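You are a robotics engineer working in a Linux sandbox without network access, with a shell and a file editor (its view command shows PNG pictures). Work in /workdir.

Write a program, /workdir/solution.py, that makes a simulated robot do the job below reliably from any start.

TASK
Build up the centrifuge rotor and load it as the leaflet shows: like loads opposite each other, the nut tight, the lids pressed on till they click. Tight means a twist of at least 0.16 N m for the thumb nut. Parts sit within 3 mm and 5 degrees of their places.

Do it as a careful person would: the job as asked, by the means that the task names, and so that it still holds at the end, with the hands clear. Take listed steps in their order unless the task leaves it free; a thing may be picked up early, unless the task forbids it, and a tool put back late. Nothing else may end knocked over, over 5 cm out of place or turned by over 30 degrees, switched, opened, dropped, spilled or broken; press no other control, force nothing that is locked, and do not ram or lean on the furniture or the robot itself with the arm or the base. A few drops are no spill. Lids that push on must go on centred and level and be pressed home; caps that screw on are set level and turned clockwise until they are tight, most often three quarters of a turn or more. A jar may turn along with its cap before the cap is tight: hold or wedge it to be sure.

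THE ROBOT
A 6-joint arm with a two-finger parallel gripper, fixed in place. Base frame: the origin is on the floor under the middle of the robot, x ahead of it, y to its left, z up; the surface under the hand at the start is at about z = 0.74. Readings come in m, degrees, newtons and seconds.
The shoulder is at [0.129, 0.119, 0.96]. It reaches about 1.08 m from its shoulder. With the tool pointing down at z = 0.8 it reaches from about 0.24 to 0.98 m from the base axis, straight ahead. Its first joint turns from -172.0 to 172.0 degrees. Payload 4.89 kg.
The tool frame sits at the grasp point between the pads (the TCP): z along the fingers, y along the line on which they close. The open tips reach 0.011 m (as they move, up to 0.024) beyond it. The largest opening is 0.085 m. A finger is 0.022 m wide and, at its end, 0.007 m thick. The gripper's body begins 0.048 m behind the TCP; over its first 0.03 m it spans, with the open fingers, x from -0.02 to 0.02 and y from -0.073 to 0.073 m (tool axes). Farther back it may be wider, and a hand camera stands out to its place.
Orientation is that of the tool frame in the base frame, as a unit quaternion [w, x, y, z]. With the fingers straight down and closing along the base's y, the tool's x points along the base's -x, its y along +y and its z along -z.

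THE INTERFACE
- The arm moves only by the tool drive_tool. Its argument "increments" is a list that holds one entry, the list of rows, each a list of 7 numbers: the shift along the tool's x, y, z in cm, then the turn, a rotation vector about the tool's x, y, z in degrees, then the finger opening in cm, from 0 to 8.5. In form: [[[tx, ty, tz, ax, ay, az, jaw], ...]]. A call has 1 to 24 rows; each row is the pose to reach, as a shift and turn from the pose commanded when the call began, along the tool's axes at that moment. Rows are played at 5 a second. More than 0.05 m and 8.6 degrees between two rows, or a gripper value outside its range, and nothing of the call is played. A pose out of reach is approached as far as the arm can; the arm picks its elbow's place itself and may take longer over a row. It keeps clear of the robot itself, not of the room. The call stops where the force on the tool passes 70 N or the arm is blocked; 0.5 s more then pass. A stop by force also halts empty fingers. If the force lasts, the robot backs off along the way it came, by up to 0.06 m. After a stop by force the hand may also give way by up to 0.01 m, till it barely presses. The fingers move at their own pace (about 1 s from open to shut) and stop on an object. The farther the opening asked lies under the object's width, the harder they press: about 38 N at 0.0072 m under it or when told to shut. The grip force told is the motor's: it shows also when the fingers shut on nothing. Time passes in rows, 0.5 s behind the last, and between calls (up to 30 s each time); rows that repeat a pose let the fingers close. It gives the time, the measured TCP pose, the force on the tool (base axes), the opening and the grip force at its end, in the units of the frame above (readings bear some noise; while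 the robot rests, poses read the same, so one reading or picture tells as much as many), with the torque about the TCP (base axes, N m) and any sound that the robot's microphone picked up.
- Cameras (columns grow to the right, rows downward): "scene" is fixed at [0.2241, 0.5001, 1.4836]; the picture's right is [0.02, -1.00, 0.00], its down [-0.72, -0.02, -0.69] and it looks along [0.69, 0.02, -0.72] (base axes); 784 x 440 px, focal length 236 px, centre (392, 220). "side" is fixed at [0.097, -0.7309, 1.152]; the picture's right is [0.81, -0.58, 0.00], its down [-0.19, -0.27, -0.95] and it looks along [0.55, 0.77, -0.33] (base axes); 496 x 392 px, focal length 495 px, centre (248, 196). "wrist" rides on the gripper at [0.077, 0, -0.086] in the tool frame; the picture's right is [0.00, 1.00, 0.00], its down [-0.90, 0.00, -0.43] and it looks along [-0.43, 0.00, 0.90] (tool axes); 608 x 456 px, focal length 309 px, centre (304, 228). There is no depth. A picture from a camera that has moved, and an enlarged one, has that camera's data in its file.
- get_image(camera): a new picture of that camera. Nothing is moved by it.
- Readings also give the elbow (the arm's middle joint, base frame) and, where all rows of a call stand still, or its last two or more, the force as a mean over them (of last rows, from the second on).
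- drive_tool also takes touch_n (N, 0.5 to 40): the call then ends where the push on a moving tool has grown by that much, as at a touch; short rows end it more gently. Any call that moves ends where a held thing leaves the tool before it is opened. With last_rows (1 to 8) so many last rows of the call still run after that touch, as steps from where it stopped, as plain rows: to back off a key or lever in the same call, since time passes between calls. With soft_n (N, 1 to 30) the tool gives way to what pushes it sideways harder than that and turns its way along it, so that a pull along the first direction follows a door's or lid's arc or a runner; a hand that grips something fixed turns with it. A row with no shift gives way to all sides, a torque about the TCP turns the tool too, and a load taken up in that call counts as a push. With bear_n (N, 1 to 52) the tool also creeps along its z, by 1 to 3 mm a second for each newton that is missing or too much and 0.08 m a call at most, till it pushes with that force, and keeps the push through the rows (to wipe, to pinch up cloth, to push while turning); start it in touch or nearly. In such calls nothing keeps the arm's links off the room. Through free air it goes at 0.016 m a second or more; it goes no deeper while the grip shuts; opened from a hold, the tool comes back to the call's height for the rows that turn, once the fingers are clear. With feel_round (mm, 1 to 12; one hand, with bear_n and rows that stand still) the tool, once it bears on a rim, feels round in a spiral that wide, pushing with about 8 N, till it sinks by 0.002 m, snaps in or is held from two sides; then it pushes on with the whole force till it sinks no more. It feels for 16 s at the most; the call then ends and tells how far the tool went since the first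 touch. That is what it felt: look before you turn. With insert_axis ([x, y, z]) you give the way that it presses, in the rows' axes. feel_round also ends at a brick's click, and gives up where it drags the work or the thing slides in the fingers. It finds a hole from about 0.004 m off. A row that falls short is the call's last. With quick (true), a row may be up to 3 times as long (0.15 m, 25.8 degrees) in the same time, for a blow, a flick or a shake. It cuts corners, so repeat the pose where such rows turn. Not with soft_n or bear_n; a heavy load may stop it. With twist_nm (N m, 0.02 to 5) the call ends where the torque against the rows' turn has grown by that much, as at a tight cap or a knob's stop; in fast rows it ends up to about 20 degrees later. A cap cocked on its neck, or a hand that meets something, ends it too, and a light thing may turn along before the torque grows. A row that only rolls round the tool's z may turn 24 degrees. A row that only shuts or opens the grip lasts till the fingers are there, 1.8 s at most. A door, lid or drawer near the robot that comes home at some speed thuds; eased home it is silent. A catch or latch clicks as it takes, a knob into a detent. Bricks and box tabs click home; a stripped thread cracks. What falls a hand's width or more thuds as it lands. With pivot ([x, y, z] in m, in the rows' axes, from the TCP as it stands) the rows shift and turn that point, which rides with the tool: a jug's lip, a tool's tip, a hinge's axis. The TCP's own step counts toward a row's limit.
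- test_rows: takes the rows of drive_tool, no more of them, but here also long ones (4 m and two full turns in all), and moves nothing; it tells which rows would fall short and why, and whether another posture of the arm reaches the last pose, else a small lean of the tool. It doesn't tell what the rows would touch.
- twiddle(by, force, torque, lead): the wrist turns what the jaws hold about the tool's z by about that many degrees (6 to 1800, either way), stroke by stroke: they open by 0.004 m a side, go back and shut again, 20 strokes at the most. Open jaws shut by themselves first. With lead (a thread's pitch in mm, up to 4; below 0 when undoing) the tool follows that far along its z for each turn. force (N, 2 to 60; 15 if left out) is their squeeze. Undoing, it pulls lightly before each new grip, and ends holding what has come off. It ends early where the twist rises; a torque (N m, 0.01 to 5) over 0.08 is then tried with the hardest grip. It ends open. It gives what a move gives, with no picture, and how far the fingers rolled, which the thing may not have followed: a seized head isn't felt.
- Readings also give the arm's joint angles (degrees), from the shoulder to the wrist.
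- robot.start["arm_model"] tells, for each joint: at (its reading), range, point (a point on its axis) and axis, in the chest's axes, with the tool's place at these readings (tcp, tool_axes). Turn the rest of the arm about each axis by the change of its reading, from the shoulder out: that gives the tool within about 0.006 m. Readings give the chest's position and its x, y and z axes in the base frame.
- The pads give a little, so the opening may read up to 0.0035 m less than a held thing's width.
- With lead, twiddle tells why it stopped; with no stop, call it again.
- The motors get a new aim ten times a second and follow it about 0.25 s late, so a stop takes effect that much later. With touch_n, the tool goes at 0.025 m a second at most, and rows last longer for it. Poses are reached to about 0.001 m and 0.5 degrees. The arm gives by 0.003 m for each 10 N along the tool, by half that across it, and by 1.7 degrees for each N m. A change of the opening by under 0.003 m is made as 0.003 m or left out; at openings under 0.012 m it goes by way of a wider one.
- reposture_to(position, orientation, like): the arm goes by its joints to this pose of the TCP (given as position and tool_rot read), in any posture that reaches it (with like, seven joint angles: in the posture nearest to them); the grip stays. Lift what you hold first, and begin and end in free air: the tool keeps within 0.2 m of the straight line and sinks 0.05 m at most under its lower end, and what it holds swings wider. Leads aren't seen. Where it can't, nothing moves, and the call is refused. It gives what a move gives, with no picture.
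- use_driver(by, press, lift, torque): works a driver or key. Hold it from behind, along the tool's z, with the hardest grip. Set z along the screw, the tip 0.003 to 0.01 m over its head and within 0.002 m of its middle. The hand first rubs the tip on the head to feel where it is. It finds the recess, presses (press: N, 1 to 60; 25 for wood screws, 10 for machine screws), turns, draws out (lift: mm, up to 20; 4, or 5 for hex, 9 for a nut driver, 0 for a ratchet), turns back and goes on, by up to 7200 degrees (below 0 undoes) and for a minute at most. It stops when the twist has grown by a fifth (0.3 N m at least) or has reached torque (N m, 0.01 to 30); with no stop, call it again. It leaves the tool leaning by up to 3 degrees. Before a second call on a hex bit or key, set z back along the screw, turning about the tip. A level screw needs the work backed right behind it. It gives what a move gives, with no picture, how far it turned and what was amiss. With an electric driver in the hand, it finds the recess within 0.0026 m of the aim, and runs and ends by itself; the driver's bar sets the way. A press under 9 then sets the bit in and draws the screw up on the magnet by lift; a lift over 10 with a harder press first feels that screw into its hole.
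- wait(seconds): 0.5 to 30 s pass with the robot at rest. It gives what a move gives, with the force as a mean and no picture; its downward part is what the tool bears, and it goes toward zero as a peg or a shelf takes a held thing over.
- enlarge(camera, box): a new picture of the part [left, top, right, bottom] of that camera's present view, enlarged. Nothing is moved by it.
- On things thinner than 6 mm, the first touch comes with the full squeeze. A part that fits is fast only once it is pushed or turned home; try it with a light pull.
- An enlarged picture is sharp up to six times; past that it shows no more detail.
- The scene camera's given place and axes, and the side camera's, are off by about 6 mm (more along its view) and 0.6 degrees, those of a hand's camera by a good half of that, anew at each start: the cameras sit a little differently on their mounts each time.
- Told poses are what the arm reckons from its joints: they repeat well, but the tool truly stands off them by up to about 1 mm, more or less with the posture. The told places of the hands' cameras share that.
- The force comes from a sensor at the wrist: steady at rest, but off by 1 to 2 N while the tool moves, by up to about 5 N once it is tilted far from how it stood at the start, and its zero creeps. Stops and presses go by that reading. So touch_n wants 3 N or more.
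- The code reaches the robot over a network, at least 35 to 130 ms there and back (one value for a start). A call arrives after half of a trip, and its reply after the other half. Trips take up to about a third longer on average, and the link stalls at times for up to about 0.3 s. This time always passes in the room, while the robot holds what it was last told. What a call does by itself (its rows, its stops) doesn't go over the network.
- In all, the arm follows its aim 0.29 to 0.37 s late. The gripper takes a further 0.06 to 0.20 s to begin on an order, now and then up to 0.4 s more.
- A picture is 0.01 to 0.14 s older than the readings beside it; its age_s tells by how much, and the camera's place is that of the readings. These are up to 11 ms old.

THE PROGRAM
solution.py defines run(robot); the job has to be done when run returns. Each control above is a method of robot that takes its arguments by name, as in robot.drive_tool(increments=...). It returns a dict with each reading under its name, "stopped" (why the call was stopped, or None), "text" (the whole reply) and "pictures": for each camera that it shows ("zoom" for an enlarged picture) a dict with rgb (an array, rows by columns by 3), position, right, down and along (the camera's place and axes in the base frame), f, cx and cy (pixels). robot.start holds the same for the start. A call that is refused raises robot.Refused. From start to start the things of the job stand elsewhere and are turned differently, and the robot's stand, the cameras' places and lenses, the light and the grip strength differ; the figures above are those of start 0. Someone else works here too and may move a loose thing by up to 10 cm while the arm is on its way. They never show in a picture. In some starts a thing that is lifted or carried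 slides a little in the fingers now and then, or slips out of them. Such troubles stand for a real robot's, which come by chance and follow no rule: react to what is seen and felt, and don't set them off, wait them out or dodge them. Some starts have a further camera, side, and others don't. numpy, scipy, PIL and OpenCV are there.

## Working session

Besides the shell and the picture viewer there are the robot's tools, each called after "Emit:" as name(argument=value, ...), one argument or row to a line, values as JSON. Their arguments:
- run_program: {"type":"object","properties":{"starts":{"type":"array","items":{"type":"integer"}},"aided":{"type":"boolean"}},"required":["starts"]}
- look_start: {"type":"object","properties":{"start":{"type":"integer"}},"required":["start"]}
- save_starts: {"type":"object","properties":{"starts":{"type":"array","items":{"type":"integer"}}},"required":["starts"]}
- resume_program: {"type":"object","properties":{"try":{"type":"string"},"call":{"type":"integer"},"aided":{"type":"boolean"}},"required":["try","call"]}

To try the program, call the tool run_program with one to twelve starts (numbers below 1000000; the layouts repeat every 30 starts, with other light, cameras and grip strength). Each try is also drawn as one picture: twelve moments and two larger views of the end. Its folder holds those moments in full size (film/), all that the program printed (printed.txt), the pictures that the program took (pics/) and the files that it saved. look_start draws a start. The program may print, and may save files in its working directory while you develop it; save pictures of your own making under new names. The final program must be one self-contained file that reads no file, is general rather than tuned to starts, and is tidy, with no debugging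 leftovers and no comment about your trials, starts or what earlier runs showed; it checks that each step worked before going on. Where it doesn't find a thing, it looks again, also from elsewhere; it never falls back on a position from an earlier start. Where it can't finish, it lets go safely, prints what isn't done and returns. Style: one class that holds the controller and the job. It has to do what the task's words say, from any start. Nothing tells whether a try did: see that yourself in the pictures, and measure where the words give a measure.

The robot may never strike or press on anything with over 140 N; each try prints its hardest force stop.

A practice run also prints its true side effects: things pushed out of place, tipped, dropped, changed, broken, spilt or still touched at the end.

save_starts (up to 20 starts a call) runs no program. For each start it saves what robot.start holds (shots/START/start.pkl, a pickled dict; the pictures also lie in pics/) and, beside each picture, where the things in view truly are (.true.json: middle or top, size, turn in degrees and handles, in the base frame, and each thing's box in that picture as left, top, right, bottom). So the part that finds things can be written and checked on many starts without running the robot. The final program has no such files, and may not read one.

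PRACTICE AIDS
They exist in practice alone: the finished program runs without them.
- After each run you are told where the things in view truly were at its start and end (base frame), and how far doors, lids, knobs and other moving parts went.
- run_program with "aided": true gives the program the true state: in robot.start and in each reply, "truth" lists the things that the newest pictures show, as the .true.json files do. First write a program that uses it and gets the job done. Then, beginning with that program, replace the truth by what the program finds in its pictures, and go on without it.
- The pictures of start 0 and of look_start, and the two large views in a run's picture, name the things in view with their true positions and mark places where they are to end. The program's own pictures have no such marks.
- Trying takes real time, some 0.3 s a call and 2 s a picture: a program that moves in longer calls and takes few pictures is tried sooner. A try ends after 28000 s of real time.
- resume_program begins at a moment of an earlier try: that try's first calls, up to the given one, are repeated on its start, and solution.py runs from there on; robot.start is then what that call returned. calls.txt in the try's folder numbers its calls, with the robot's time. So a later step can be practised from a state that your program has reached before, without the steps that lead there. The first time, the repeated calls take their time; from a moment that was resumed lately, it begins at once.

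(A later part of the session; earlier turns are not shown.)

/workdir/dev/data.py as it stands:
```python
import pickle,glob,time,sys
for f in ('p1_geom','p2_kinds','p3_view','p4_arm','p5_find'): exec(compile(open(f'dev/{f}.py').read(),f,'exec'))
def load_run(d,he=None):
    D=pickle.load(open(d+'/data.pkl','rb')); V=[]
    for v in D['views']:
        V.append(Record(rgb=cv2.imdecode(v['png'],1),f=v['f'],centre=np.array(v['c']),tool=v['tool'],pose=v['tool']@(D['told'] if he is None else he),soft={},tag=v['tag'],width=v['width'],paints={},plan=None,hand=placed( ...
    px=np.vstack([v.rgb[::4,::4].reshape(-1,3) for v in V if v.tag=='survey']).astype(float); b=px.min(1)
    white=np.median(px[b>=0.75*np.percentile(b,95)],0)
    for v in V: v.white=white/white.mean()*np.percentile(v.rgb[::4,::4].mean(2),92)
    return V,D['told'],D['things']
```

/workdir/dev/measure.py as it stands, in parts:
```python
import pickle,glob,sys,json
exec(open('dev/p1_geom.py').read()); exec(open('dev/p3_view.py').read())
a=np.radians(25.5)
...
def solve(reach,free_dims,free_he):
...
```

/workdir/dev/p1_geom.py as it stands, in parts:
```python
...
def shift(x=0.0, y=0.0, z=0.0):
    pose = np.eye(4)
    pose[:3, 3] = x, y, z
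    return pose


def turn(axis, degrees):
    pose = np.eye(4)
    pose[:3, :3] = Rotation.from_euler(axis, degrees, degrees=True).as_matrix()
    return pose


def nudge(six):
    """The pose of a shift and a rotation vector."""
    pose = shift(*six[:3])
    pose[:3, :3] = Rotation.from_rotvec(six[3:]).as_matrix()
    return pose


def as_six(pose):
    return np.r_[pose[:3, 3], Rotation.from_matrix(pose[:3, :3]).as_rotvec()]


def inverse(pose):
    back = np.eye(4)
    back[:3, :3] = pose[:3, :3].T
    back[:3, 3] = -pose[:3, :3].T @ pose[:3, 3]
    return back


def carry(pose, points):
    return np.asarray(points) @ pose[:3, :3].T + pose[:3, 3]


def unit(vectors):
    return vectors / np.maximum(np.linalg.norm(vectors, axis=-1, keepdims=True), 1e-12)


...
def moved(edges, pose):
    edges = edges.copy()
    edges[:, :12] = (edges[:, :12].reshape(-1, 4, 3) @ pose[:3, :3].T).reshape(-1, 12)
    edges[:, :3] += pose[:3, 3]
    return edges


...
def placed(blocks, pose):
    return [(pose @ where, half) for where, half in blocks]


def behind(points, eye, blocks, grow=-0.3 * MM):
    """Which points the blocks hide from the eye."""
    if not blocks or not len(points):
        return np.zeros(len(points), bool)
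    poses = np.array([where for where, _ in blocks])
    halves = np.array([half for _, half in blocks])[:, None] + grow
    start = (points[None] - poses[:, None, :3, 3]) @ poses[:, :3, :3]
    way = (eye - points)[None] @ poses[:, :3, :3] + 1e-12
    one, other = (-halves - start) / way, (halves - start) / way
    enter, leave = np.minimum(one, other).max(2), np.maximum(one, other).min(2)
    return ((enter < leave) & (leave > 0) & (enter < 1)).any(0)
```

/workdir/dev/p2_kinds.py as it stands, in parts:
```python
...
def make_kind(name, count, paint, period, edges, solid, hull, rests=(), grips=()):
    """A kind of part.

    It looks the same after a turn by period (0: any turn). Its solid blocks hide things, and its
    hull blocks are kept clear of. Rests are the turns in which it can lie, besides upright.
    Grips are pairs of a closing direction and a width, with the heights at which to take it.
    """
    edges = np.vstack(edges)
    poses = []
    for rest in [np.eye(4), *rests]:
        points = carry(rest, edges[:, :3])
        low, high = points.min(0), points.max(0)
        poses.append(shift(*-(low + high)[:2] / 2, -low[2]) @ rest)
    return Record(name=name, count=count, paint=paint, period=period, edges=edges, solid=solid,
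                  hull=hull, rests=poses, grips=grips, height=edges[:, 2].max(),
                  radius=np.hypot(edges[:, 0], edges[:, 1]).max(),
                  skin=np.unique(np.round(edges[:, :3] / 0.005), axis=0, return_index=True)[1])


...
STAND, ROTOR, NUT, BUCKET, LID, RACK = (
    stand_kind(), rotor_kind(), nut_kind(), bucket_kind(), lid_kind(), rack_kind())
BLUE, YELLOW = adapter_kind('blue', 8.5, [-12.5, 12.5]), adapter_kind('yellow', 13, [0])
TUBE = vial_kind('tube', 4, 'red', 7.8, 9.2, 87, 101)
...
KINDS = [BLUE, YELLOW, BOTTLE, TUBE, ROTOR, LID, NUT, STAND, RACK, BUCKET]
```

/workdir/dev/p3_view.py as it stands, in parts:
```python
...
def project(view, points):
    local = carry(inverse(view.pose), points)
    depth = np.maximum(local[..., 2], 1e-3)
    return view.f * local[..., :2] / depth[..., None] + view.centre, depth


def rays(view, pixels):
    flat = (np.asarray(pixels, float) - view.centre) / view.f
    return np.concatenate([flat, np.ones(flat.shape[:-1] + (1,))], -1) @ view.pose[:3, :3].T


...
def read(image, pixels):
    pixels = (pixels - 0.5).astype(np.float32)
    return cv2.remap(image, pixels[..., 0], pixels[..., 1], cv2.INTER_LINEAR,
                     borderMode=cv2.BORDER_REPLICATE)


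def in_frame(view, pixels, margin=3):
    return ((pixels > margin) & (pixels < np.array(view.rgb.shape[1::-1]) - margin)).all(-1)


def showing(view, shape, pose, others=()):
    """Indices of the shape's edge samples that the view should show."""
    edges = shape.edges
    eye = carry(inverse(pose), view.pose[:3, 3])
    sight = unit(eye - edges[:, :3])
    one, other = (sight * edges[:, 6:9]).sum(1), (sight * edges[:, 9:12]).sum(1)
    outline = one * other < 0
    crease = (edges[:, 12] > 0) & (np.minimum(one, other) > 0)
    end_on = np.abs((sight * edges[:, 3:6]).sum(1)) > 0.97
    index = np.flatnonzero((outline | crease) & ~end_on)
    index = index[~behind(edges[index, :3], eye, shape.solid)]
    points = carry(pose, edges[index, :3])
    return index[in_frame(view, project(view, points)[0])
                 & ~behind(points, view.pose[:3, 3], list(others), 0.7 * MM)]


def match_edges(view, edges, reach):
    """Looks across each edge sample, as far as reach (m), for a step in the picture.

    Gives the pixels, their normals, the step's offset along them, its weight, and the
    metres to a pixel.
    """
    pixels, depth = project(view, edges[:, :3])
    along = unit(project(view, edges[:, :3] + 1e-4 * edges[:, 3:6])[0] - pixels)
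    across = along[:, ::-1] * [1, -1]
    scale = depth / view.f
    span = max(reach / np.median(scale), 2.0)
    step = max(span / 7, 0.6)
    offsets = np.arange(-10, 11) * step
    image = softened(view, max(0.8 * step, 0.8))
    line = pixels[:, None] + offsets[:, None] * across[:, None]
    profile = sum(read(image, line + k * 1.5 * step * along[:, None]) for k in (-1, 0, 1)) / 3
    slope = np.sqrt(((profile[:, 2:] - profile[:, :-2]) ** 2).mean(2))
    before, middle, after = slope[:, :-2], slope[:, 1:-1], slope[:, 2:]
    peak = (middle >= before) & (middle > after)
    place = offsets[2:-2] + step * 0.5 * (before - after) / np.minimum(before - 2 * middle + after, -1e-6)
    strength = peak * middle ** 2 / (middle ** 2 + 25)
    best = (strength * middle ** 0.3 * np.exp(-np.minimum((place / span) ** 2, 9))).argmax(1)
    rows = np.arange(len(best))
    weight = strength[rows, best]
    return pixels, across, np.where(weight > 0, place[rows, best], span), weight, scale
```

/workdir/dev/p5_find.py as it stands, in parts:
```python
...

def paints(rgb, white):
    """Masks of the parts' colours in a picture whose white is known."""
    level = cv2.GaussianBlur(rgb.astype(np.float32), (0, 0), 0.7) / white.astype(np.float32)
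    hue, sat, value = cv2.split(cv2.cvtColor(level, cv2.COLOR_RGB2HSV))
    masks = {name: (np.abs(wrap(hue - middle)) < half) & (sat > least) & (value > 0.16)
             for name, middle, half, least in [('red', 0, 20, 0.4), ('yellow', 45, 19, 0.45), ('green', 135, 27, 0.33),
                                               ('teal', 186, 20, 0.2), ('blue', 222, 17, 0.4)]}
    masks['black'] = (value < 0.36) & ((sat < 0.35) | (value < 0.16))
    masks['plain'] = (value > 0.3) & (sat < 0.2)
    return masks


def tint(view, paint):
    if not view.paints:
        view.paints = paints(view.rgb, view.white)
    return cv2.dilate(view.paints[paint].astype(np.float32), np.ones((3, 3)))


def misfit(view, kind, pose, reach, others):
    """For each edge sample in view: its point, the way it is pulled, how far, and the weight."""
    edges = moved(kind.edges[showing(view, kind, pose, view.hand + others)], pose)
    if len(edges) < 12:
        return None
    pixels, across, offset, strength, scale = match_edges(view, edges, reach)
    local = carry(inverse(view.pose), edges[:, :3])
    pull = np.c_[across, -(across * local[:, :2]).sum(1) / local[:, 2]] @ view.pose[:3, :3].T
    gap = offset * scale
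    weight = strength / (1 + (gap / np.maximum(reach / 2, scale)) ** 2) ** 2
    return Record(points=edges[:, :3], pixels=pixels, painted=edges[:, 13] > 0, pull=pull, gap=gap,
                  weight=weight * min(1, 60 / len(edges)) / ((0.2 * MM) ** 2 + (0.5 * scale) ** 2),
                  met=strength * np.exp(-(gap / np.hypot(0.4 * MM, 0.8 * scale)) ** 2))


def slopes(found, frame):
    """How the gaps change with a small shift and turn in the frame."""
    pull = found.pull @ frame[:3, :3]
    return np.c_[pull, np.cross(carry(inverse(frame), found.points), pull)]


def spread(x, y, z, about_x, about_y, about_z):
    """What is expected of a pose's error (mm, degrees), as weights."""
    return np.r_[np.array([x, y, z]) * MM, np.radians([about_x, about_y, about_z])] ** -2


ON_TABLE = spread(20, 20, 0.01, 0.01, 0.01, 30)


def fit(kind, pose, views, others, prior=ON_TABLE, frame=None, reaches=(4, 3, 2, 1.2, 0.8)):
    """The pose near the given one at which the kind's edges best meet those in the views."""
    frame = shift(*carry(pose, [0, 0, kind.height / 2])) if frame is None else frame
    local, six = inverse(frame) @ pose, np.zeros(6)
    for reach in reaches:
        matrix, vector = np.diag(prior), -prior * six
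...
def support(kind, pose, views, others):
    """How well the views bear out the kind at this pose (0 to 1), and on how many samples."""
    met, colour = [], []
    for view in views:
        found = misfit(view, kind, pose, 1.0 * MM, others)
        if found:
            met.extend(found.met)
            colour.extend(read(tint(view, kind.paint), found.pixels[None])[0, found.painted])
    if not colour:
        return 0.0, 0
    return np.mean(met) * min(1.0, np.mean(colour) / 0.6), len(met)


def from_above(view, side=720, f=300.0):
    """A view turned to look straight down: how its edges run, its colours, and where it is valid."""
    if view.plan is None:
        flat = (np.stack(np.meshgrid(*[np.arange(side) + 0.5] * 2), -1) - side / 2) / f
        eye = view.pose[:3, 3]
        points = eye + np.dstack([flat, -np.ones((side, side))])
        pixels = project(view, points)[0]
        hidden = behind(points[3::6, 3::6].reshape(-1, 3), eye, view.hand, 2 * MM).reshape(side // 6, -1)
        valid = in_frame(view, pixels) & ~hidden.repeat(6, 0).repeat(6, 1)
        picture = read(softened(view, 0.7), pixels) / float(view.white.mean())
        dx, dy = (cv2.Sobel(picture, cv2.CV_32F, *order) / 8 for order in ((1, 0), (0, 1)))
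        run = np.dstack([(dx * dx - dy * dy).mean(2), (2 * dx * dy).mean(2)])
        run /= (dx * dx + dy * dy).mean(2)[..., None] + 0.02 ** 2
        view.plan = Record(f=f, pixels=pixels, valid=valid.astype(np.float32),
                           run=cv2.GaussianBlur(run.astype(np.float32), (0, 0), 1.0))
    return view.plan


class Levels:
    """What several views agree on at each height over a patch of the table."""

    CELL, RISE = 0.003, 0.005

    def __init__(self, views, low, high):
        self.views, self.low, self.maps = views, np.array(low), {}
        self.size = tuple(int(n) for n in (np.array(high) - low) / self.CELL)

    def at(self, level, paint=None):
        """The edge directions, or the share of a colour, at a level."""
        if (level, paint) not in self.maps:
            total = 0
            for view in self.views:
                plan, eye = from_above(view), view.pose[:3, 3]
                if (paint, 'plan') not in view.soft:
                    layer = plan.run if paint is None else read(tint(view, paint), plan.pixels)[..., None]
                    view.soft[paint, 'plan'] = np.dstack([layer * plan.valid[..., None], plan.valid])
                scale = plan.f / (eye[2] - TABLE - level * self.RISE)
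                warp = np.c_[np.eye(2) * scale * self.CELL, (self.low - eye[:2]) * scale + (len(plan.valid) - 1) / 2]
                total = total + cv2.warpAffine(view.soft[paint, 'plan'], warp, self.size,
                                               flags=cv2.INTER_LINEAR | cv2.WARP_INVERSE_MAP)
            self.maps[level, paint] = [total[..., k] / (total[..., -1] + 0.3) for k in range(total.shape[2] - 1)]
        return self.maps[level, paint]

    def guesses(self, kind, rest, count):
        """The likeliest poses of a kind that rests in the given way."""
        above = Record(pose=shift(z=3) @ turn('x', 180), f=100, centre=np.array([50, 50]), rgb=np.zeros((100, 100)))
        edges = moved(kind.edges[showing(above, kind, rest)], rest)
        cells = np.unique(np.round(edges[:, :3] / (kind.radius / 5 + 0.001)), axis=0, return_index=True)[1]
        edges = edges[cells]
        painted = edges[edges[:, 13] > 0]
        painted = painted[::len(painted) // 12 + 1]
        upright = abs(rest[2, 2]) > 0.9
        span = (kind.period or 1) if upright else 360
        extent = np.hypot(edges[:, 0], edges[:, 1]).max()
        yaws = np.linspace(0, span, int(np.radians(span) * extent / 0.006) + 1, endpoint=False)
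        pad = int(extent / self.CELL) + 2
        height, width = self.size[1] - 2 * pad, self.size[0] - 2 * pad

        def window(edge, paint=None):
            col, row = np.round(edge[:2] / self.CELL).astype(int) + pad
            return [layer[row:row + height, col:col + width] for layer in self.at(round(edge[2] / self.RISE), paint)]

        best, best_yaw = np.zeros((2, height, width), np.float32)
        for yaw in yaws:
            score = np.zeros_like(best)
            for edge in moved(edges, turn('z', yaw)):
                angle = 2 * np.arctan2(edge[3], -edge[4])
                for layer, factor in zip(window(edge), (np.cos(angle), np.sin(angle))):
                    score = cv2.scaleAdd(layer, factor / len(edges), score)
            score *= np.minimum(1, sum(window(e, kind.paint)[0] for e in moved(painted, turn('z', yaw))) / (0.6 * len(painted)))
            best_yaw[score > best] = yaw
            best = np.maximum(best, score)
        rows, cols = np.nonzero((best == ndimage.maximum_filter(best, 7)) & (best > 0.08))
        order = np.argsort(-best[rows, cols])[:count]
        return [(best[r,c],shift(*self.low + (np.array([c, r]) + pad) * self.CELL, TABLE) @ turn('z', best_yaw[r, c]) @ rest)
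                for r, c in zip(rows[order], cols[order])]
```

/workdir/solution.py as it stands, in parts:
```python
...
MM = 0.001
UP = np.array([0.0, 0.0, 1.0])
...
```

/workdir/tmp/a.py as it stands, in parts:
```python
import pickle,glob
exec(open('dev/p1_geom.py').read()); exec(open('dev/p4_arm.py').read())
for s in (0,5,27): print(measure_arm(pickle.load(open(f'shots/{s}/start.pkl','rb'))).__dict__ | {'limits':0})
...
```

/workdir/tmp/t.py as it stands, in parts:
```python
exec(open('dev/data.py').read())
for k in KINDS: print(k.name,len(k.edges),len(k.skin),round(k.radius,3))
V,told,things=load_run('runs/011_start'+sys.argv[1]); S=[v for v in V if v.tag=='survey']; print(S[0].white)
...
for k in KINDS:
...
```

```bash
cd /workdir; python - <<'E'
s=open('dev/p5_find.py').read()
s=s[:s.index('def from_above')]
s=s[:s.index('def paints')]+'''def tint(view, paint):
    """Where a view shows one of the parts' colours, as 0 or 255."""
    if paint not in view.made:
        level = cv2.GaussianBlur(view.rgb, (0, 0), 0.7) / view.white.astype(np.float32)
        hue, sat, value = cv2.split(cv2.cvtColor(level, cv2.COLOR_RGB2HSV))
        masks = {name: (np.abs((hue + 180 - middle) % 360 - 180) < half) & (sat > least) & (value > 0.16)
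                 for name, (middle, half, least) in HUES.items()}
        masks['black'] = (value < 0.36) & ((sat < 0.35) | (value < 0.16))
        masks['plain'] = (value > 0.3) & (sat < 0.2)
        for name, mask in masks.items():
            view.made[name] = cv2.dilate(mask * np.uint8(255), np.ones((3, 3))) & unhidden(view)
    return view.made[paint]


def unhidden(view):
    """Where the hand leaves the view free, as 0 or 255."""
    if 'free' not in view.made:
        rows, cols = view.rgb.shape[:2]
        eye, pixels = view.pose[:3, 3], np.mgrid[4:cols:8, 4:rows:8].T
        hidden = behind(eye + rays(view, pixels).reshape(-1, 3), eye, view.hand, 2 * MM)
        view.made['free'] = cv2.resize(~hidden.reshape(pixels.shape[:2]) * np.uint8(255), (cols, rows))
    return view.made['free']


def edge_runs(view):
    """How the edges in a view run if they are level, as the cosine and sine of twice the angle."""
    if 'runs' not in view.made:
        rows, cols = view.rgb.shape[:2]
        picture = cv2.GaussianBlur(view.rgb.astype(np.float32), (0, 0), 0.7)
        u, v = ((np.arange(n, dtype=np.float32) + 0.5 - float(c)) / float(view.f)
                for n, c in zip((cols, rows), view.centre))
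        du, dv = cv2.Sobel(picture, -1, 1, 0), cv2.Sobel(picture, -1, 0, 1)
        dx, dy = (du * (a - c * u[None, :, None]) + dv * (b - c * v[:, None, None])
                  for a, b, c in view.pose[:2, :3].tolist())
        runs = cv2.merge([np.einsum('ijk,ijk->ij', a, b) for a, b in ((dx + dy, dx - dy), (dx, 2 * dy))])
        runs /= (np.einsum('ijk,ijk->ij', dx, dx) + np.einsum('ijk,ijk->ij', dy, dy)
                 + float(0.2 * view.white.mean()) ** 2)[..., None]
        runs = cv2.GaussianBlur(runs, (0, 0), 1.6 * MM * view.f / (view.pose[2, 3] - TABLE))
        view.made['runs'] = runs * (unhidden(view) > 0)[..., None]
    return view.made['runs']


def warped(view, image, origin, right, down, size):
    """An image of the view, laid on the plane grid with this origin and these steps."""
    lens = np.array([[view.f, 0, view.centre[0] - 0.5], [0, view.f, view.centre[1] - 0.5], [0, 0, 1]])
    matrix = lens @ view.pose[:3, :3].T @ np.c_[right, down, origin - view.pose[:3, 3]]
    return cv2.warpPerspective(image, matrix, size, flags=cv2.INTER_LINEAR | cv2.WARP_INVERSE_MAP)


'''+s[s.index('def misfit'):]
s=s.replace("colour.extend(read(tint(view, kind.paint), found.pixels[None])[0, found.painted])","colour.extend(read(tint(view, kind.paint), found.pixels[None])[0, found.painted] / 255)")
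s=s.replace("def tint(view","HUES = {'red': (0, 20, 0.4), 'yellow': (45, 19, 0.45), 'green': (135, 27, 0.33),\n        'teal': (186, 20, 0.2), 'blue': (222, 17, 0.4)}\n\n\ndef tint(view")
s+='''class Levels:
    """What several views agree on at each height over a patch of the table."""

    CELL, RISE = 0.003, 0.005

    def __init__(self, views, low, high):
        self.views, self.low, self.maps = views, np.array(low), {}
        self.size = tuple(int(n) for n in (np.array(high) - low) / self.CELL)

    def at(self, level, name):
        """The views' mean of the edge runs, or of a colour, at a level."""
        if (level, name) not in self.maps:
            grid = np.r_[self.low, TABLE + level * self.RISE], [self.CELL, 0, 0], [0, self.CELL, 0], self.size
            total = np.zeros(self.size[::-1] + (1 + (name == 'runs'),), np.float32)
            for view in self.views:
                image = edge_runs(view) if name == 'runs' else unhidden(view) if name == 'free' else tint(view, name)
                cv2.accumulate(warped(view, image, *grid), total)
            layers = cv2.split(total)
            if name != 'free':
                count = self.at(level, 'free')[0] + 80
                layers = [layer * (255 if name == 'runs' else 1) / count for layer in layers]
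            self.maps[level, name] = layers
        return self.maps[level, name]

    def guesses(self, kind, rest, count):
        """The likeliest poses of a kind that rests in the given way."""
        above = Record(pose=shift(z=3) @ turn('x', 180), f=100, centre=np.array([50, 50]), rgb=np.zeros((100, 100)))
        edges = moved(kind.edges[showing(above, kind, rest)], rest)
        edges = edges[np.unique(np.round(edges[:, :3] / (kind.radius / 5 + MM)), axis=0, return_index=True)[1]]
        painted = edges[edges[:, 13] > 0]
        painted = painted[::len(painted) // 12 + 1]
        span = (kind.period or 1) if abs(rest[2, 2]) > 0.9 else 360
        extent = np.hypot(edges[:, 0], edges[:, 1]).max()
        pad = int(extent / self.CELL) + 2
        height, width = self.size[1] - 2 * pad, self.size[0] - 2 * pad

        def window(edge, name):
            col, row = np.round(edge[:2] / self.CELL).astype(int) + pad
            return [layer[row:row + height, col:col + width] for layer in self.at(round(edge[2] / self.RISE), name)]

        best, best_yaw, score, colour = np.zeros((4, height, width), np.float32)
        for yaw in np.linspace(0, span, int(np.radians(span) * extent / 0.006) + 1, endpoint=False):
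            score[:] = colour[:] = 0
            for edge in moved(edges, turn('z', yaw)):
                angle = 2 * np.arctan2(edge[3], -edge[4])
                for layer, factor in zip(window(edge, 'runs'), (np.cos(angle), np.sin(angle))):
                    cv2.scaleAdd(layer, factor / len(edges), score, score)
            for edge in moved(painted, turn('z', yaw)):
                cv2.scaleAdd(window(edge, kind.paint)[0], 1 / (0.6 * len(painted)), colour, colour)
            score *= np.minimum(colour, 1, out=colour)
            best_yaw[score > best] = yaw
            np.maximum(best, score, out=best)
        rows, cols = np.nonzero((best == cv2.dilate(best, np.ones((7, 7)))) & (best > 0.08))
        order = np.argsort(-best[rows, cols])[:count]
        return [(best[r,c],shift(*self.low + (np.array([c, r]) + pad) * self.CELL, TABLE) @ turn('z', best_yaw[r, c]) @ rest)
                for r, c in zip(rows[order], cols[order])]


def raised_points(one, other):
    """Points above the table that two views from side by side both show clearly."""
    base = other.pose[:3, 3] - one.pose[:3, 3]
    right = unit(base)
    down = unit(np.cross(right, UP))
    ahead, f, size = np.cross(right, down), 260, (760, 480)
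    corner = ahead - (size[0] * right + size[1] * down) / (2 * f)
    greys, frees = ([warped(view, image(view), view.pose[:3, 3] + corner, right / f, down / f, size)
                     for view in (one, other)]
                    for image in (lambda view: cv2.cvtColor(view.rgb, cv2.COLOR_RGB2GRAY), unhidden))
    least = int(f * np.linalg.norm(base) / (one.pose[2, 3] - TABLE + 0.9))
    matcher = cv2.StereoBM_create(80, 11)
    matcher.setMinDisparity(least)
    matcher.setTextureThreshold(900)
    matcher.setUniquenessRatio(25)
    matcher.setDisp12MaxDiff(1)
    matcher.setSpeckleWindowSize(60)
    matcher.setSpeckleRange(12)
    disparity = matcher.compute(*greys) / 16
    frees = [cv2.erode(free, np.ones((15, 15))) > 200 for free in frees]
    rows, cols = np.nonzero((disparity > least) & frees[0])
    disparity = disparity[rows, cols]
    points = one.pose[:3, 3] + ((corner + (cols[:, None] * right + rows[:, None] * down) / f)
                                * (f * np.linalg.norm(base) / disparity)[:, None])
    return points[frees[1][rows, cols - disparity.astype(int)] & (points[:, 2] > TABLE + 0.025)]
'''
open('dev/p5_find.py','w').write(s)
s=open('dev/p3_view.py').read()
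s=s.replace("view.soft","view.made")
open('dev/p3_view.py','w').write(s)
s=open('dev/data.py').read()
s=s.replace("soft={}","made={}").replace("paints={},plan=None,","")
open('dev/data.py','w').write(s)
E
python -m cProfile -s tottime tmp/t.py 27 2>&1 | grep -v "^   0\.[01]" | sed -n '11,75p'
cat > tmp/t2.py <<'E'
exec(open('dev/data.py').read())
ims=[]
for s in (0,2,6,11,13,27):
    V,told,things=load_run('runs/011_start%d'%s); S=[v for v in V if v.tag=='survey']
    t=time.time(); P=np.vstack([raised_points(a,b) for a,b in zip(S[::2],S[1::2])]); print(s,len(P),time.time()-t)
    H=np.zeros((480,330),np.float32); ij=((P[:,:2]-[0,-.9])/.004).astype(int); ok=(ij>=0).all(1)&(ij<[330,480]).all(1)
    np.maximum.at(H,(ij[ok,1],ij[ok,0]),P[ok,2]-TABLE)
    im=cv2.applyColorMap((np.clip(H/.35,0,1)*255).astype(np.uint8),cv2.COLORMAP_JET); im[H==0]=255
    for th in things: cv2.circle(im,(int(th['centre'][0]/.004),int((th['centre'][1]+.9)/.004)),2,(0,0,0),-1)
    ims.append(im[::-1])
cv2.imwrite('tmp/m.png',np.hstack(ims))
E
python tmp/t2.py
```

```text
[188.03571429 198.48214286 198.48214286]
blue adapter 3.5
   0.68 0.60  1133 [ 0.287 -0.397  0.777] 49 tube adapter [1. 2.] 1
   0.62 0.53  1726 [ 0.497 -0.514  0.777] 10 tube adapter [0. 1.] 1
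   0.36 0.24  1292 [ 0.305 -0.394  0.776] 148 tube adapter [19.  5.] 10
   0.34 0.15  1393 [ 0.305 -0.381  0.777] 31 tube adapter [19. 18.] -17
   0.31 0.20  1044 [ 0.287 -0.414  0.777] 136 tube adapter [  1. -15.] -2
yellow adapter 5.3
   0.66 0.42  1370 [ 0.593 -0.615  0.777] 94 tube adapter [ 2. -0.] -1
   0.66 0.49  1346 [ 0.415 -0.386  0.777] 125 tube adapter [1. 2.] -2
   0.22 0.08  1721 [ 0.59  -0.577  0.777] 89 tube adapter [-1. 38.] -6
bottle 6.6
   0.65 0.44   800 [ 0.604 -0.078  0.79 ] 19 specimen bottle [-1.  1.] -19
   0.59 0.35   406 [ 0.863 -0.291  0.79 ] 72 specimen bottle [ 2. -1.] 24
tube 7.8
   0.70 0.36   552 [ 0.686 -0.484  0.796] -93 culture tube [2. 0.] 31
   0.63 0.33   626 [ 0.671 -0.412  0.796] -7 culture tube [2. 1.] 27
   0.63 0.35   582 [ 0.641 -0.453  0.796] 20 culture tube [0. 2.] -36
   0.63 0.33   543 [ 0.713 -0.442  0.796] -21 culture tube [1. 0.] 13
rotor 10.2
   0.27 0.43  1903 [ 1.089 -0.009  0.758] 48 centrifuge rotor [6. 1.] -1
lid 13.7
   0.40 0.52  1642 [ 0.556 -0.277  0.762] -146 culture tube [-113.  136.] -22
   0.29 0.29  2001 [ 0.491 -0.347  0.762] 96 tube adapter [77. 41.] -31
   0.27 0.58  1190 [ 0.349 -0.465  0.762] -61 tube adapter [ 63. -66.] -19
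   0.25 0.38  1704 [ 0.507 -0.172  0.762] -172 specimen bottle [-98. -93.] -30
   0.20 0.30  1541 [ 0.582 -0.315  0.762] 34 culture tube [-87.  98.] -22
nut 15.6
   0.62 0.56   818 [0.752 0.015 0.748] -3 rotor bucket [-105.  -44.] 42
   0.23 0.40    89 [ 1.058 -0.666  0.748] -1 culture tube [ 346. -224.] 33
   0.23 0.27   144 [ 1.042 -0.641  0.748] -4 culture tube [ 330. -199.] 30
   0.23 0.23   712 [ 0.417 -0.371  0.748] -3 tube adapter [ 3. 17.] -40
stand 16.8
   0.54 0.43  3396 [ 0.731 -0.213  0.788] 37 rotor stand [1. 1.] -1
   0.24 0.19  1517 [ 0.986 -0.399  0.787] 44 specimen bottle [ 125. -109.] -4
   0.24 0.17  1557 [1.013 0.253 0.787] 45 rotor bucket [95. 47.] 20
   0.23 0.24  1387 [ 1.002 -0.388  0.787] 48 specimen bottle [141. -98.] 0
rack 19.9
   0.39 0.34  1473 [ 0.664 -0.468  0.758] -122 culture tube [-20.  16.] 2
   0.26 0.35  1184 [ 0.698 -0.463  0.758] -33 culture tube [-14. -21.] 1
   0.25 0.23   646 [ 0.776 -0.588  0.757] -49 culture tube [  92. -104.] -15
   0.24 0.25  1254 [ 0.668 -0.507  0.757] -34 culture tube [-16. -23.] 0
bucket 21.4
   0.46 0.50  1027 [0.92  0.207 0.773] 115 rotor bucket [2. 1.] 0
   0.38 0.45  1628 [0.961 0.09  0.773] 160 rotor bucket [3. 2.] -2
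   0.37 0.44  1810 [0.858 0.06  0.773] 138 rotor bucket [1. 1.] 3
   0.37 0.18  1860 [ 0.416 -0.387  0.773] 126 tube adapter [2. 1.] -1
   0.35 0.42  1846 [ 0.845 -0.081  0.773] 11 rotor bucket [2. 2.] 0
   0.34 0.05   451 [ 0.383 -0.851  0.773] 158 tube adapter [-208. -236.] -27
   0.33 0.24  1807 [ 0.359 -0.464  0.773] 117 tube adapter [-55. -76.] -10
         1494069 function calls (1477700 primitive calls) in 24.599 seconds

   Ordered by: internal time

   ncalls  tottime  percall  cumtime  percall filename:lineno(function)
    50071    4.124    0.000    4.124    0.000 {method 'reduce' of 'numpy.ufunc' objects}
    28424    2.564    0.000    2.564    0.000 {scaleAdd}
      784    2.369    0.003    2.369    0.003 {warpPerspective}
     7716    1.972    0.000    5.480    0.001 p1_geom:123(behind)
       60    1.464    0.024    1.464    0.024 {GaussianBlur}
       65    1.103    0.017    1.103    0.017 {split}
       64    0.780    0.012    0.780    0.012 {built-in method numpy._core._multiarray_umath.c_einsum}
       10    0.740    0.074   10.705    1.070 p5_find:141(guesses)
     3850    0.718    0.000    7.483    0.002 p3_view:38(showing)
     1255    0.625    0.000    3.489    0.003 p3_view:54(match_edges)
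0 60348 0.49666333198547363
2 60619 0.6015372276306152
6 66034 0.5261590480804443
11 103522 0.4597911834716797
13 115476 0.5350291728973389
27 47550 0.4836282730102539
```

View /workdir/tmp/m.png

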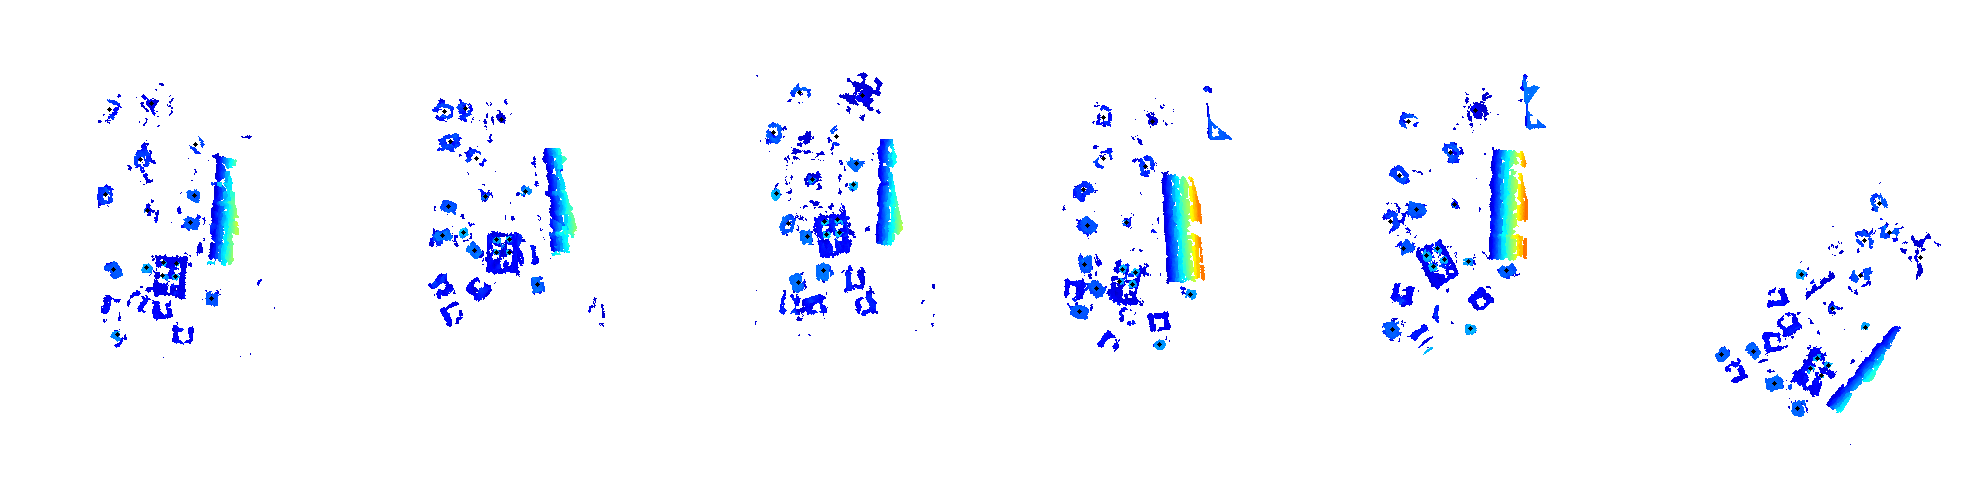

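```bash
cd /workdir; python - <<'E'
s=open('dev/p1_geom.py').read()
s=s[:s.index('def behind')]+'''def behind(points, eye, blocks, grow=-0.3 * MM):
    """Which points the blocks hide from the eye."""
    if not blocks or not len(points):
        return np.zeros(len(points), bool)
    poses, halves = (np.array(column) for column in zip(*blocks))
    sights, offsets = unit(points - eye), poses[:, :3, 3] - eye
    middle = unit(sights.mean(0))
    spans = np.arcsin(np.minimum(np.linalg.norm(halves + 2 * MM, axis=1) / np.linalg.norm(offsets, axis=1), 1))
    near = np.arccos(np.clip(unit(offsets) @ middle, -1, 1)) < spans + np.arccos((sights @ middle).min() - 1e-9)
    enter, leave = np.zeros((near.sum(), 1)), np.ones((near.sum(), 1))
    for axes, half in zip(poses[near, :3, :3].T, halves[near].T + grow):
        way = axes.T @ (points - eye).T + 1e-12
        centre, half = dot(axes.T, offsets[near])[:, None] / way, half[:, None] / np.abs(way)
        enter, leave = np.maximum(enter, centre - half), np.minimum(leave, centre + half)
    return (enter < leave).any(0)


def gap(points, blocks, far=0.05):
    """The least distance from the points to the blocks, up to far; below zero if inside."""
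    least = far
    low, high = points.min(0), points.max(0)
    for pose, half in blocks:
        if np.linalg.norm(np.clip(pose[:3, 3], low, high) - pose[:3, 3]) < np.linalg.norm(half) + least:
            x, y, z = np.abs(pose[:3, :3].T @ (points - pose[:3, 3]).T) - half[:, None]
            outside = np.sqrt(sum(np.maximum(e, 0) ** 2 for e in (x, y, z)))
            least = min(least, (outside + np.minimum(np.maximum(np.maximum(x, y), z), 0)).min())
    return least
'''
s=s.replace('''def unit(vectors):
    return vectors / np.maximum(np.linalg.norm(vectors, axis=-1, keepdims=True), 1e-12)
''','''def dot(one, other):
    return np.einsum('...i,...i->...', one, other)


def unit(vectors):
    return vectors / np.sqrt(dot(vectors, vectors) + 1e-24)[..., None]
''')
open('dev/p1_geom.py','w').write(s)
s=open('dev/p3_view.py').read()
s=s.replace("one, other = (sight * edges[:, 6:9]).sum(1), (sight * edges[:, 9:12]).sum(1)","one, other = dot(sight, edges[:, 6:9]), dot(sight, edges[:, 9:12])")
s=s.replace("np.abs((sight * edges[:, 3:6]).sum(1))","np.abs(dot(sight, edges[:, 3:6]))")
s=s.replace("    slope = np.sqrt(((profile[:, 2:] - profile[:, :-2]) ** 2).mean(2))\n","    change = profile[:, 2:] - profile[:, :-2]\n    slope = np.sqrt(dot(change, change) / 3) * 200 / view.white.mean()\n")
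s=s.replace('''    edges = shape.edges
    eye =''','''    edges = shape.edges
    middle, depth = project(view, carry(pose, [0, 0, shape.height / 2]))
    if not in_frame(view, middle, -2 * view.f * np.hypot(shape.radius, shape.height / 2) / depth):
        return np.zeros(0, int)
    eye =''')
s=s.replace('''    index = index[~behind(edges[index, :3], eye, shape.solid)]
    points = carry(pose, edges[index, :3])
    return index[in_frame(view, project(view, points)[0])
                 & ~behind(points, view.pose[:3, 3], list(others), 0.7 * MM)]''','''    index = index[in_frame(view, project(view, carry(pose, edges[index, :3]))[0])]
    index = index[~behind(edges[index, :3], eye, shape.solid)]
    return index[~behind(carry(pose, edges[index, :3]), view.pose[:3, 3], others, 0.7 * MM)]''')
s=s.replace("view.made[level] = cv2.GaussianBlur(view.rgb.astype(np.float32), (0, 0), 2 ** (level / 2))","view.made[level] = cv2.GaussianBlur(view.rgb.astype(np.float32), (0, 0), 2 ** (level / 2))")
open('dev/p3_view.py','w').write(s)
E
cat >> dev/p5_find.py <<'E'


def solids(things):
    return [piece for thing in things for piece in placed(thing.kind.solid, thing.pose)]


def hulls(things):
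    return [piece for thing in things for piece in placed(thing.kind.hull, thing.pose)]


def skin(kind, pose):
    return carry(pose, kind.edges[kind.skin, :3])


def clashes(kind, pose, things):
    """Whether a part at this pose would take up room that known things hold."""
    things = [thing for thing in things if {thing.kind.name, kind.name} != {'tube', 'rack'}]
    return gap(skin(kind, pose), hulls(things)) < -4 * MM or any(
        gap(skin(thing.kind, thing.pose), placed(kind.hull, pose)) < -4 * MM for thing in things)


def camera_mount(mount, sightings, hiders):
    """The hand camera's place in the tool frame that best explains things seen from several sides.

    Each sighting is a thing, the views of it and a weight.
    """
    poses = [thing.pose for thing, _, _ in sightings]
    first = mount
    for reach in (4, 3, 2, 1.2, 0.8, 0.6):
        prior = spread(4, 4, 4, 0.5, 0.5, 0.5)
        matrix = np.diag(np.r_[prior, np.tile(ON_TABLE, len(poses))])
        vector = np.r_[-prior * as_six(inverse(first) @ mount), np.zeros(6 * len(poses))]
        for k, (thing, views, weight) in enumerate(sightings):
            index = np.r_[0:6, 6 * k + 6:6 * k + 12]
            others = solids(other for other in hiders if other is not thing)
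            for view in views:
                view.pose = view.tool @ mount
                found = misfit(view, thing.kind, poses[k], reach * MM, others)
                if found:
                    rows = np.c_[-slopes(found, view.pose), slopes(found, shift(*poses[k][:3, 3]))]
                    matrix[np.ix_(index, index)] += weight * rows.T @ (rows * found.weight[:, None])
                    vector[index] += weight * rows.T @ (found.weight * found.gap)
        change = np.linalg.solve(matrix, vector).reshape(-1, 6)
        mount = mount @ nudge(change[0])
        poses = [shift(*pose[:3, 3]) @ nudge(six) @ shift(*-pose[:3, 3]) @ pose for pose, six in zip(poses, change[1:])]
    return mount
E
cat > tmp/t.py <<'E'
exec(open('dev/data.py').read())
def search(S,known,verbose=False):
    L=Levels(S,(.05,-.9),(1.25,1.0))
    for k in KINDS:
        rest=k.rests[1] if k is LID else k.rests[0]
        if k is TUBE: rest=shift(z=.005)@rest
        g=[(sc,p) for sc,p in L.guesses(k,rest,40) if not clashes(k,p,known)][:k.count+(8 if k is LID else 3)]
        others=solids(known); c=[]
        for sc,p in g:
            p=fit(k,p,S,others,reaches=(4,3,2,2)); q,n=support(k,p,S,others); c.append((q,n,sc,p))
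        out=''; m=0
        for q,n,sc,p in sorted(c,key=lambda x:-x[0]-x[2]):
            if clashes(k,p,known): continue
            if m<k.count: known.append(Record(kind=k,pose=p)); m+=1; out+=' %.2f/%.2f'%(sc,q)
            else: out+=' (%.2f/%.2f n%d)'%(sc,q,n)
        print(k.name,out[:110])
    return known
for s in sys.argv[1:]:
    V,told,things=load_run('runs/011_start'+s); S=[v for v in V if v.tag=='survey']
    t=time.time(); known=search(S,[]); print(time.time()-t)
    pickle.dump([(th.kind.name,th.pose) for th in known],open(f'tmp/known{s}.pkl','wb'))
    for name,sig in [('survey',[(th,S,1) for th in known if th.kind in (BLUE,YELLOW,ROTOR,NUT)]),
       ('survey+close',[(th,S,.1) for th in known if th.kind in (BLUE,YELLOW,ROTOR,NUT)]+[(th,[v for v in V if v.tag!='survey'],1) for th in known if th.kind in (BLUE,YELLOW,ROTOR,NUT,STAND,TUBE)]),
       ('close',[(th,[v for v in V if v.tag!='survey'],1) for th in known if th.kind in (BLUE,YELLOW,ROTOR,NUT,STAND,TUBE)])]:
        t=time.time(); M=camera_mount(told,sig,known); print(name,(M[:3,3]*1e3).round(2),(as_six(inverse(told)@M)[3:]*1e3).round(2),round(time.time()-t,1))
    for v in V: v.pose=v.tool@M
    out=''
    for th in known:
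        o=solids(x for x in known if x is not th); th.pose=fit(th.kind,th.pose,S,o); c=carry(th.pose,[0,0,th.kind.height/2]); e=min(things,key=lambda th:np.hypot(*(c[:2]-th['centre'][:2]))); d=1e3*(c[:2]-e['centre'][:2])
        out+=' %s %.2f'%(th.kind.name[:3],support(th.kind,th.pose,S,o)[0])+(' [%.1f %.1f]'%tuple(d) if np.hypot(*d)<10 else '')
    print(out)
E
python - <<'E'
s=open('/workdir/dev/p2_kinds.py').read()
s=s.replace("return Record(name=name, count","return Record(name=name, count")
s=open('/workdir/tmp/t.py').read()
s=s.replace("th.kind in (BLUE,YELLOW,ROTOR,NUT)","th.kind.name[:3] in 'blu yel rot nut'").replace("th.kind in (BLUE,YELLOW,ROTOR,NUT,STAND,TUBE)","th.kind.name[:3] in 'blu yel rot nut sta tub'")
open('/workdir/tmp/t.py','w').write(s)
E
(OMP_NUM_THREADS=1 python tmp/t.py 0 2 6 > tmp/a.txt 2>&1 &  OMP_NUM_THREADS=1 python tmp/t.py 11 13 27 > tmp/b.txt 2>&1; wait); cat tmp/a.txt tmp/b.txt
```

```text
blue adapter  0.59/0.51 0.54/0.38
yellow adapter  0.65/0.59 0.67/0.54 (0.23/0.05 n510) (0.19/0.08 n846) (0.20/0.06 n349)
bottle  0.61/0.52 0.52/0.54
tube  0.64/0.53 0.65/0.47 0.63/0.48 0.58/0.51 (0.14/0.14 n204) (0.14/0.12 n184) (0.09/0.02 n184)
rotor  0.35/0.51
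lid  0.47/0.47 0.34/0.54 0.39/0.43 0.33/0.49 (0.13/0.19 n1714)
nut  0.58/0.64 (0.24/0.33 n126) (0.24/0.22 n166) (0.18/0.18 n312)
stand  0.60/0.45 (0.24/0.23 n2002) (0.21/0.15 n1610) (0.22/0.14 n3755)
rack  0.47/0.61 (0.24/0.33 n1390) (0.23/0.27 n1367) (0.21/0.22 n1054)
bucket  0.41/0.51 0.36/0.53 0.36/0.49 0.38/0.47 (0.38/0.33 n1214) (0.33/0.37 n1294) (0.33/0.13 n955)
14.231713771820068
survey [ 79.13   0.57 -91.05] [ 2.81 -2.34 -0.52] 0.8
survey+close [ 78.98  -0.26 -89.09] [-1.1  -4.64  0.28] 1.9
close [ 79.42  -0.14 -88.82] [-2.65 -4.78 -0.52] 0.7
 blu 0.64 [2.0 -1.1] blu 0.64 [1.2 -1.5] yel 0.65 [1.8 -0.5] yel 0.62 [1.8 -2.3] bot 0.66 [-0.0 -1.8] bot 0.66 [1.2 -1.9] tub 0.70 [1.3 -1.8] tub 0.69 [1.2 -1.8] tub 0.69 [1.1 -1.9] tub 0.68 [1.3 -1.8] rot 0.58 [2.1 -0.8] lid 0.61 lid 0.61 lid 0.58 lid 0.63 nut 0.76 sta 0.58 [2.0 -0.9] rac 0.74 buc 0.57 [2.4 -0.6] buc 0.56 [1.8 0.5] buc 0.52 [2.3 -0.5] buc 0.49 [2.3 -0.6]
blue adapter  0.68/0.64 0.66/0.65 (0.35/0.23 n1767) (0.34/0.20 n2236)
yellow adapter  0.72/0.61 0.69/0.62 (0.23/0.09 n419) (0.14/0.09 n1418)
bottle  0.68/0.65 0.66/0.64
tube  0.77/0.57 0.65/0.57 0.61/0.54 0.59/0.56 (0.21/0.17 n160) (0.13/0.06 n145)
rotor  0.41/0.58 (0.15/0.15 n4653)
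lid  0.37/0.59 0.42/0.50 0.36/0.56 0.24/0.39 (0.16/0.29 n1722) (0.15/0.26 n1474) (0.11/0.20 n2949) (0.10/0.06 n587
nut  0.62/0.78 (0.44/0.35 n157) (0.13/0.08 n480) (0.12/0.09 n359)
stand  0.60/0.53 (0.24/0.12 n2394) (0.23/0.12 n2209) (0.23/0.12 n2380)
rack  0.49/0.69 (0.24/0.29 n1447) (0.23/0.26 n1042) (0.25/0.18 n1087)
bucket  0.45/0.53 0.41/0.55 0.41/0.54 0.34/0.46 (0.39/0.31 n1343) (0.33/0.30 n1182) (0.31/0.27 n1022)
13.693854808807373
survey [ 78.04   6.44 -90.23] [-4.23 -1.42  1.95] 1.0
survey+close [ 77.3    1.4  -86.41] [-2.76 -2.92  0.3 ] 2.0
close [ 77.28   1.45 -86.45] [-2.67 -3.1   0.35] 1.0
 blu 0.66 [-0.8 0.6] blu 0.65 [-1.9 0.2] yel 0.62 [-1.5 0.2] yel 0.62 [-1.3 -0.1] bot 0.67 [-1.2 0.6] bot 0.64 [-2.2 0.4] tub 0.65 [-1.5 0.3] tub 0.66 [-1.4 0.3] tub 0.64 [-1.6 0.2] tub 0.65 [-1.4 0.4] rot 0.58 [-1.0 -0.3] lid 0.58 lid 0.45 lid 0.56 lid 0.53 nut 0.77 sta 0.54 [-1.3 0.3] rac 0.72 buc 0.53 [-1.1 -0.1] buc 0.55 [-1.2 -0.5] buc 0.54 [-1.3 -0.5] buc 0.49 [-1.3 -0.8]
blue adapter  0.53/0.29 0.44/0.34 (0.29/0.19 n1880)
yellow adapter  0.59/0.31 0.53/0.34
bottle  0.57/0.36 0.50/0.31
tube  0.52/0.36 0.51/0.36 0.51/0.33 0.47/0.35
rotor  0.31/0.39 (0.13/0.12 n3059)
lid  0.34/0.31 0.21/0.36 0.24/0.26 0.23/0.21 (0.25/0.17 n1764) (0.15/0.17 n233) (0.23/0.07 n700) (0.13/0.15 n1467)
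nut  0.55/0.46 (0.14/0.32 n122) (0.14/0.09 n652) (0.14/0.01 n344)
stand  0.48/0.31 (0.25/0.16 n4458) (0.26/0.12 n2411) (0.25/0.10 n2313)
rack  0.28/0.26 (0.23/0.27 n1243) (0.23/0.20 n988) (0.21/0.14 n639)
bucket  0.30/0.38 0.38/0.28 0.30/0.35 0.32/0.30 (0.36/0.15 n642)
14.140941381454468
survey [ 8.124e+01  2.000e-02 -7.928e+01] [-3.46  4.15 -2.87] 1.1
survey+close [ 76.43  -0.28 -85.69] [-1.86  1.06  2.37] 2.1
close [ 76.42  -0.33 -85.9 ] [-1.69  1.24  2.19] 0.8
 blu 0.38 [-5.2 -0.5] blu 0.38 [-3.2 -4.1] yel 0.34 [-2.7 -4.5] yel 0.36 [3.4 -4.0] bot 0.41 [-1.3 -4.0] bot 0.34 [-2.8 -6.5] tub 0.43 [-2.4 -2.0] tub 0.41 [-1.3 -5.0] tub 0.40 [-1.5 -4.6] tub 0.45 [-2.4 -1.3] rot 0.39 [3.2 -1.0] lid 0.34 lid 0.32 lid 0.28 lid 0.24 nut 0.48 sta 0.34 [0.7 -5.8] rac 0.35 buc 0.39 [4.6 -3.1] buc 0.28 buc 0.38 [4.8 -4.1] buc 0.29
blue adapter  0.58/0.54 0.53/0.48 (0.35/0.19 n2539)
yellow adapter  0.61/0.44 0.61/0.43 (0.13/0.09 n3066) (0.12/0.09 n2619) (0.11/0.08 n2739)
bottle  0.69/0.58 0.62/0.53
tube  0.72/0.59 0.71/0.55 0.65/0.59 0.61/0.52 (0.22/0.22 n330) (0.19/0.25 n295) (0.20/0.23 n264)
rotor  0.41/0.52
lid  0.49/0.49 0.30/0.36 0.19/0.38 0.16/0.20 (0.15/0.10 n1642) (0.09/0.02 n1965)
nut  0.52/0.58 (0.09/0.02 n658) (0.09/0.02 n713)
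stand  0.54/0.44 (0.24/0.16 n1661) (0.24/0.14 n3907) (0.26/0.12 n1020)
rack  0.52/0.59 (0.24/0.31 n1386) (0.24/0.24 n1370) (0.24/0.20 n1481)
bucket  0.33/0.47 0.38/0.42 0.33/0.44 0.32/0.45 (0.34/0.32 n576) (0.37/0.23 n857) (0.34/0.21 n1032)
14.87613320350647
survey [ 74.75   1.64 -91.31] [ 1.62  1.36 -2.1 ] 1.0
survey+close [ 75.22  -1.25 -88.22] [ 1.51  0.53 -4.29] 2.0
close [ 75.28  -0.99 -88.26] [ 1.43 -0.49 -3.66] 0.7
 blu 0.69 [-0.0 0.1] blu 0.70 [0.6 0.3] yel 0.66 [0.4 0.0] yel 0.64 [0.1 -0.1] bot 0.69 [0.4 0.0] bot 0.60 [0.7 0.2] tub 0.71 [0.1 0.9] tub 0.73 [0.6 0.3] tub 0.70 [0.4 0.7] tub 0.71 [0.3 0.6] rot 0.59 [0.1 -0.1] lid 0.62 lid 0.46 lid 0.59 lid 0.24 nut 0.79 sta 0.53 [1.0 0.6] rac 0.76 buc 0.49 [0.5 1.0] buc 0.44 [0.8 1.9] buc 0.48 [0.2 0.9] buc 0.49 [0.6 0.9]
blue adapter  0.64/0.60 0.54/0.55 (0.32/0.27 n2097)
yellow adapter  0.67/0.59 0.65/0.56 (0.14/0.12 n2148) (0.11/0.04 n1130)
bottle  0.70/0.63 0.65/0.60 (0.08/0.04 n790)
tube  0.67/0.54 0.67/0.52 0.65/0.50 0.59/0.54 (0.28/0.30 n293) (0.33/0.23 n303) (0.28/0.20 n300)
rotor  0.38/0.59 (0.13/0.18 n4026)
lid  0.38/0.63 0.43/0.58 0.27/0.53 0.15/0.29 (0.10/0.31 n1764) (0.12/0.25 n3052) (0.11/0.04 n1661)
nut  0.67/0.80 (0.09/0.08 n553) (0.13/0.01 n465)
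stand  0.63/0.59 (0.23/0.19 n3690) (0.25/0.15 n1554) (0.23/0.15 n1562)
rack  0.59/0.62 (0.24/0.30 n1671) (0.25/0.23 n1951) (0.24/0.20 n497)
bucket  0.43/0.49 0.38/0.49 0.38/0.48 0.37/0.44 (0.36/0.31 n1847) (0.34/0.20 n969) (0.29/0.14 n547)
13.060336828231812
survey [ 83.33   2.15 -87.05] [-1.44 -0.71 -6.39] 1.0
survey+close [ 79.65  -1.35 -87.71] [-3.02  1.16 -1.02] 2.3
close [ 79.76  -1.14 -87.98] [-3.07  1.13 -3.71] 0.8
 blu 0.52 [-1.8 -1.8] blu 0.47 [0.3 -2.2] yel 0.54 [1.6 -1.3] yel 0.48 [0.5 -1.5] bot 0.53 [-0.6 -2.4] bot 0.48 [0.8 -2.3] tub 0.53 [0.2 -2.3] tub 0.52 [0.4 -2.6] tub 0.51 [0.6 -2.2] tub 0.58 [0.3 -2.2] rot 0.51 [2.9 0.6] lid 0.55 lid 0.44 lid 0.39 lid 0.32 nut 0.76 sta 0.54 [1.9 -1.0] rac 0.50 buc 0.50 [1.3 -0.6] buc 0.48 [3.0 0.3] buc 0.50 [2.6 1.0] buc 0.49 [2.6 -0.1]
blue adapter  0.68/0.60 0.62/0.53
yellow adapter  0.66/0.49 0.66/0.42 (0.16/0.06 n302) (0.13/0.06 n347)
bottle  0.65/0.44 0.59/0.36
tube  0.70/0.36 0.63/0.35 0.63/0.33 0.63/0.33 (0.10/0.13 n300) (0.08/0.04 n304)
rotor  0.27/0.42 (0.14/0.11 n2721)
lid  0.40/0.52 0.27/0.58 0.25/0.38 0.29/0.29 (0.20/0.30 n1541) (0.17/0.29 n1422) (0.16/0.25 n1653)
nut  0.62/0.56 (0.23/0.39 n88) (0.23/0.27 n144) (0.13/0.16 n288)
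stand  0.54/0.43 (0.23/0.24 n1369) (0.24/0.19 n1491) (0.24/0.18 n1557)
rack  0.39/0.37 (0.26/0.34 n1021) (0.25/0.23 n631)
bucket  0.46/0.51 0.38/0.46 0.37/0.45 0.35/0.43 (0.32/0.35 n907) (0.32/0.32 n1255) (0.34/0.05 n451)
13.461053371429443
survey [ 75.76   3.69 -85.91] [-1.41 -2.17 -4.24] 0.9
survey+close [ 76.31  -0.13 -84.85] [-4.07 -1.04 -2.45] 1.5
close [ 7.652e+01 -4.000e-02 -8.521e+01] [-4.45 -1.38 -2.15] 0.7
 blu 0.69 [-0.1 -0.1] blu 0.66 [-0.7 -0.6] yel 0.64 [-0.3 0.1] yel 0.57 [0.3 -1.1] bot 0.60 [-0.1 -0.5] bot 0.61 [1.4 -1.4] tub 0.60 [0.8 -0.6] tub 0.62 [0.3 -0.5] tub 0.57 [0.1 -0.8] tub 0.61 [0.8 -0.7] rot 0.25 [4.7 0.9] lid 0.60 lid 0.65 lid 0.45 lid 0.53 nut 0.71 sta 0.51 [0.7 -0.6] rac 0.57 buc 0.56 [1.3 -0.7] buc 0.37 [2.1 0.3] buc 0.53 [0.9 -0.6] buc 0.47 [0.8 -0.2]
```

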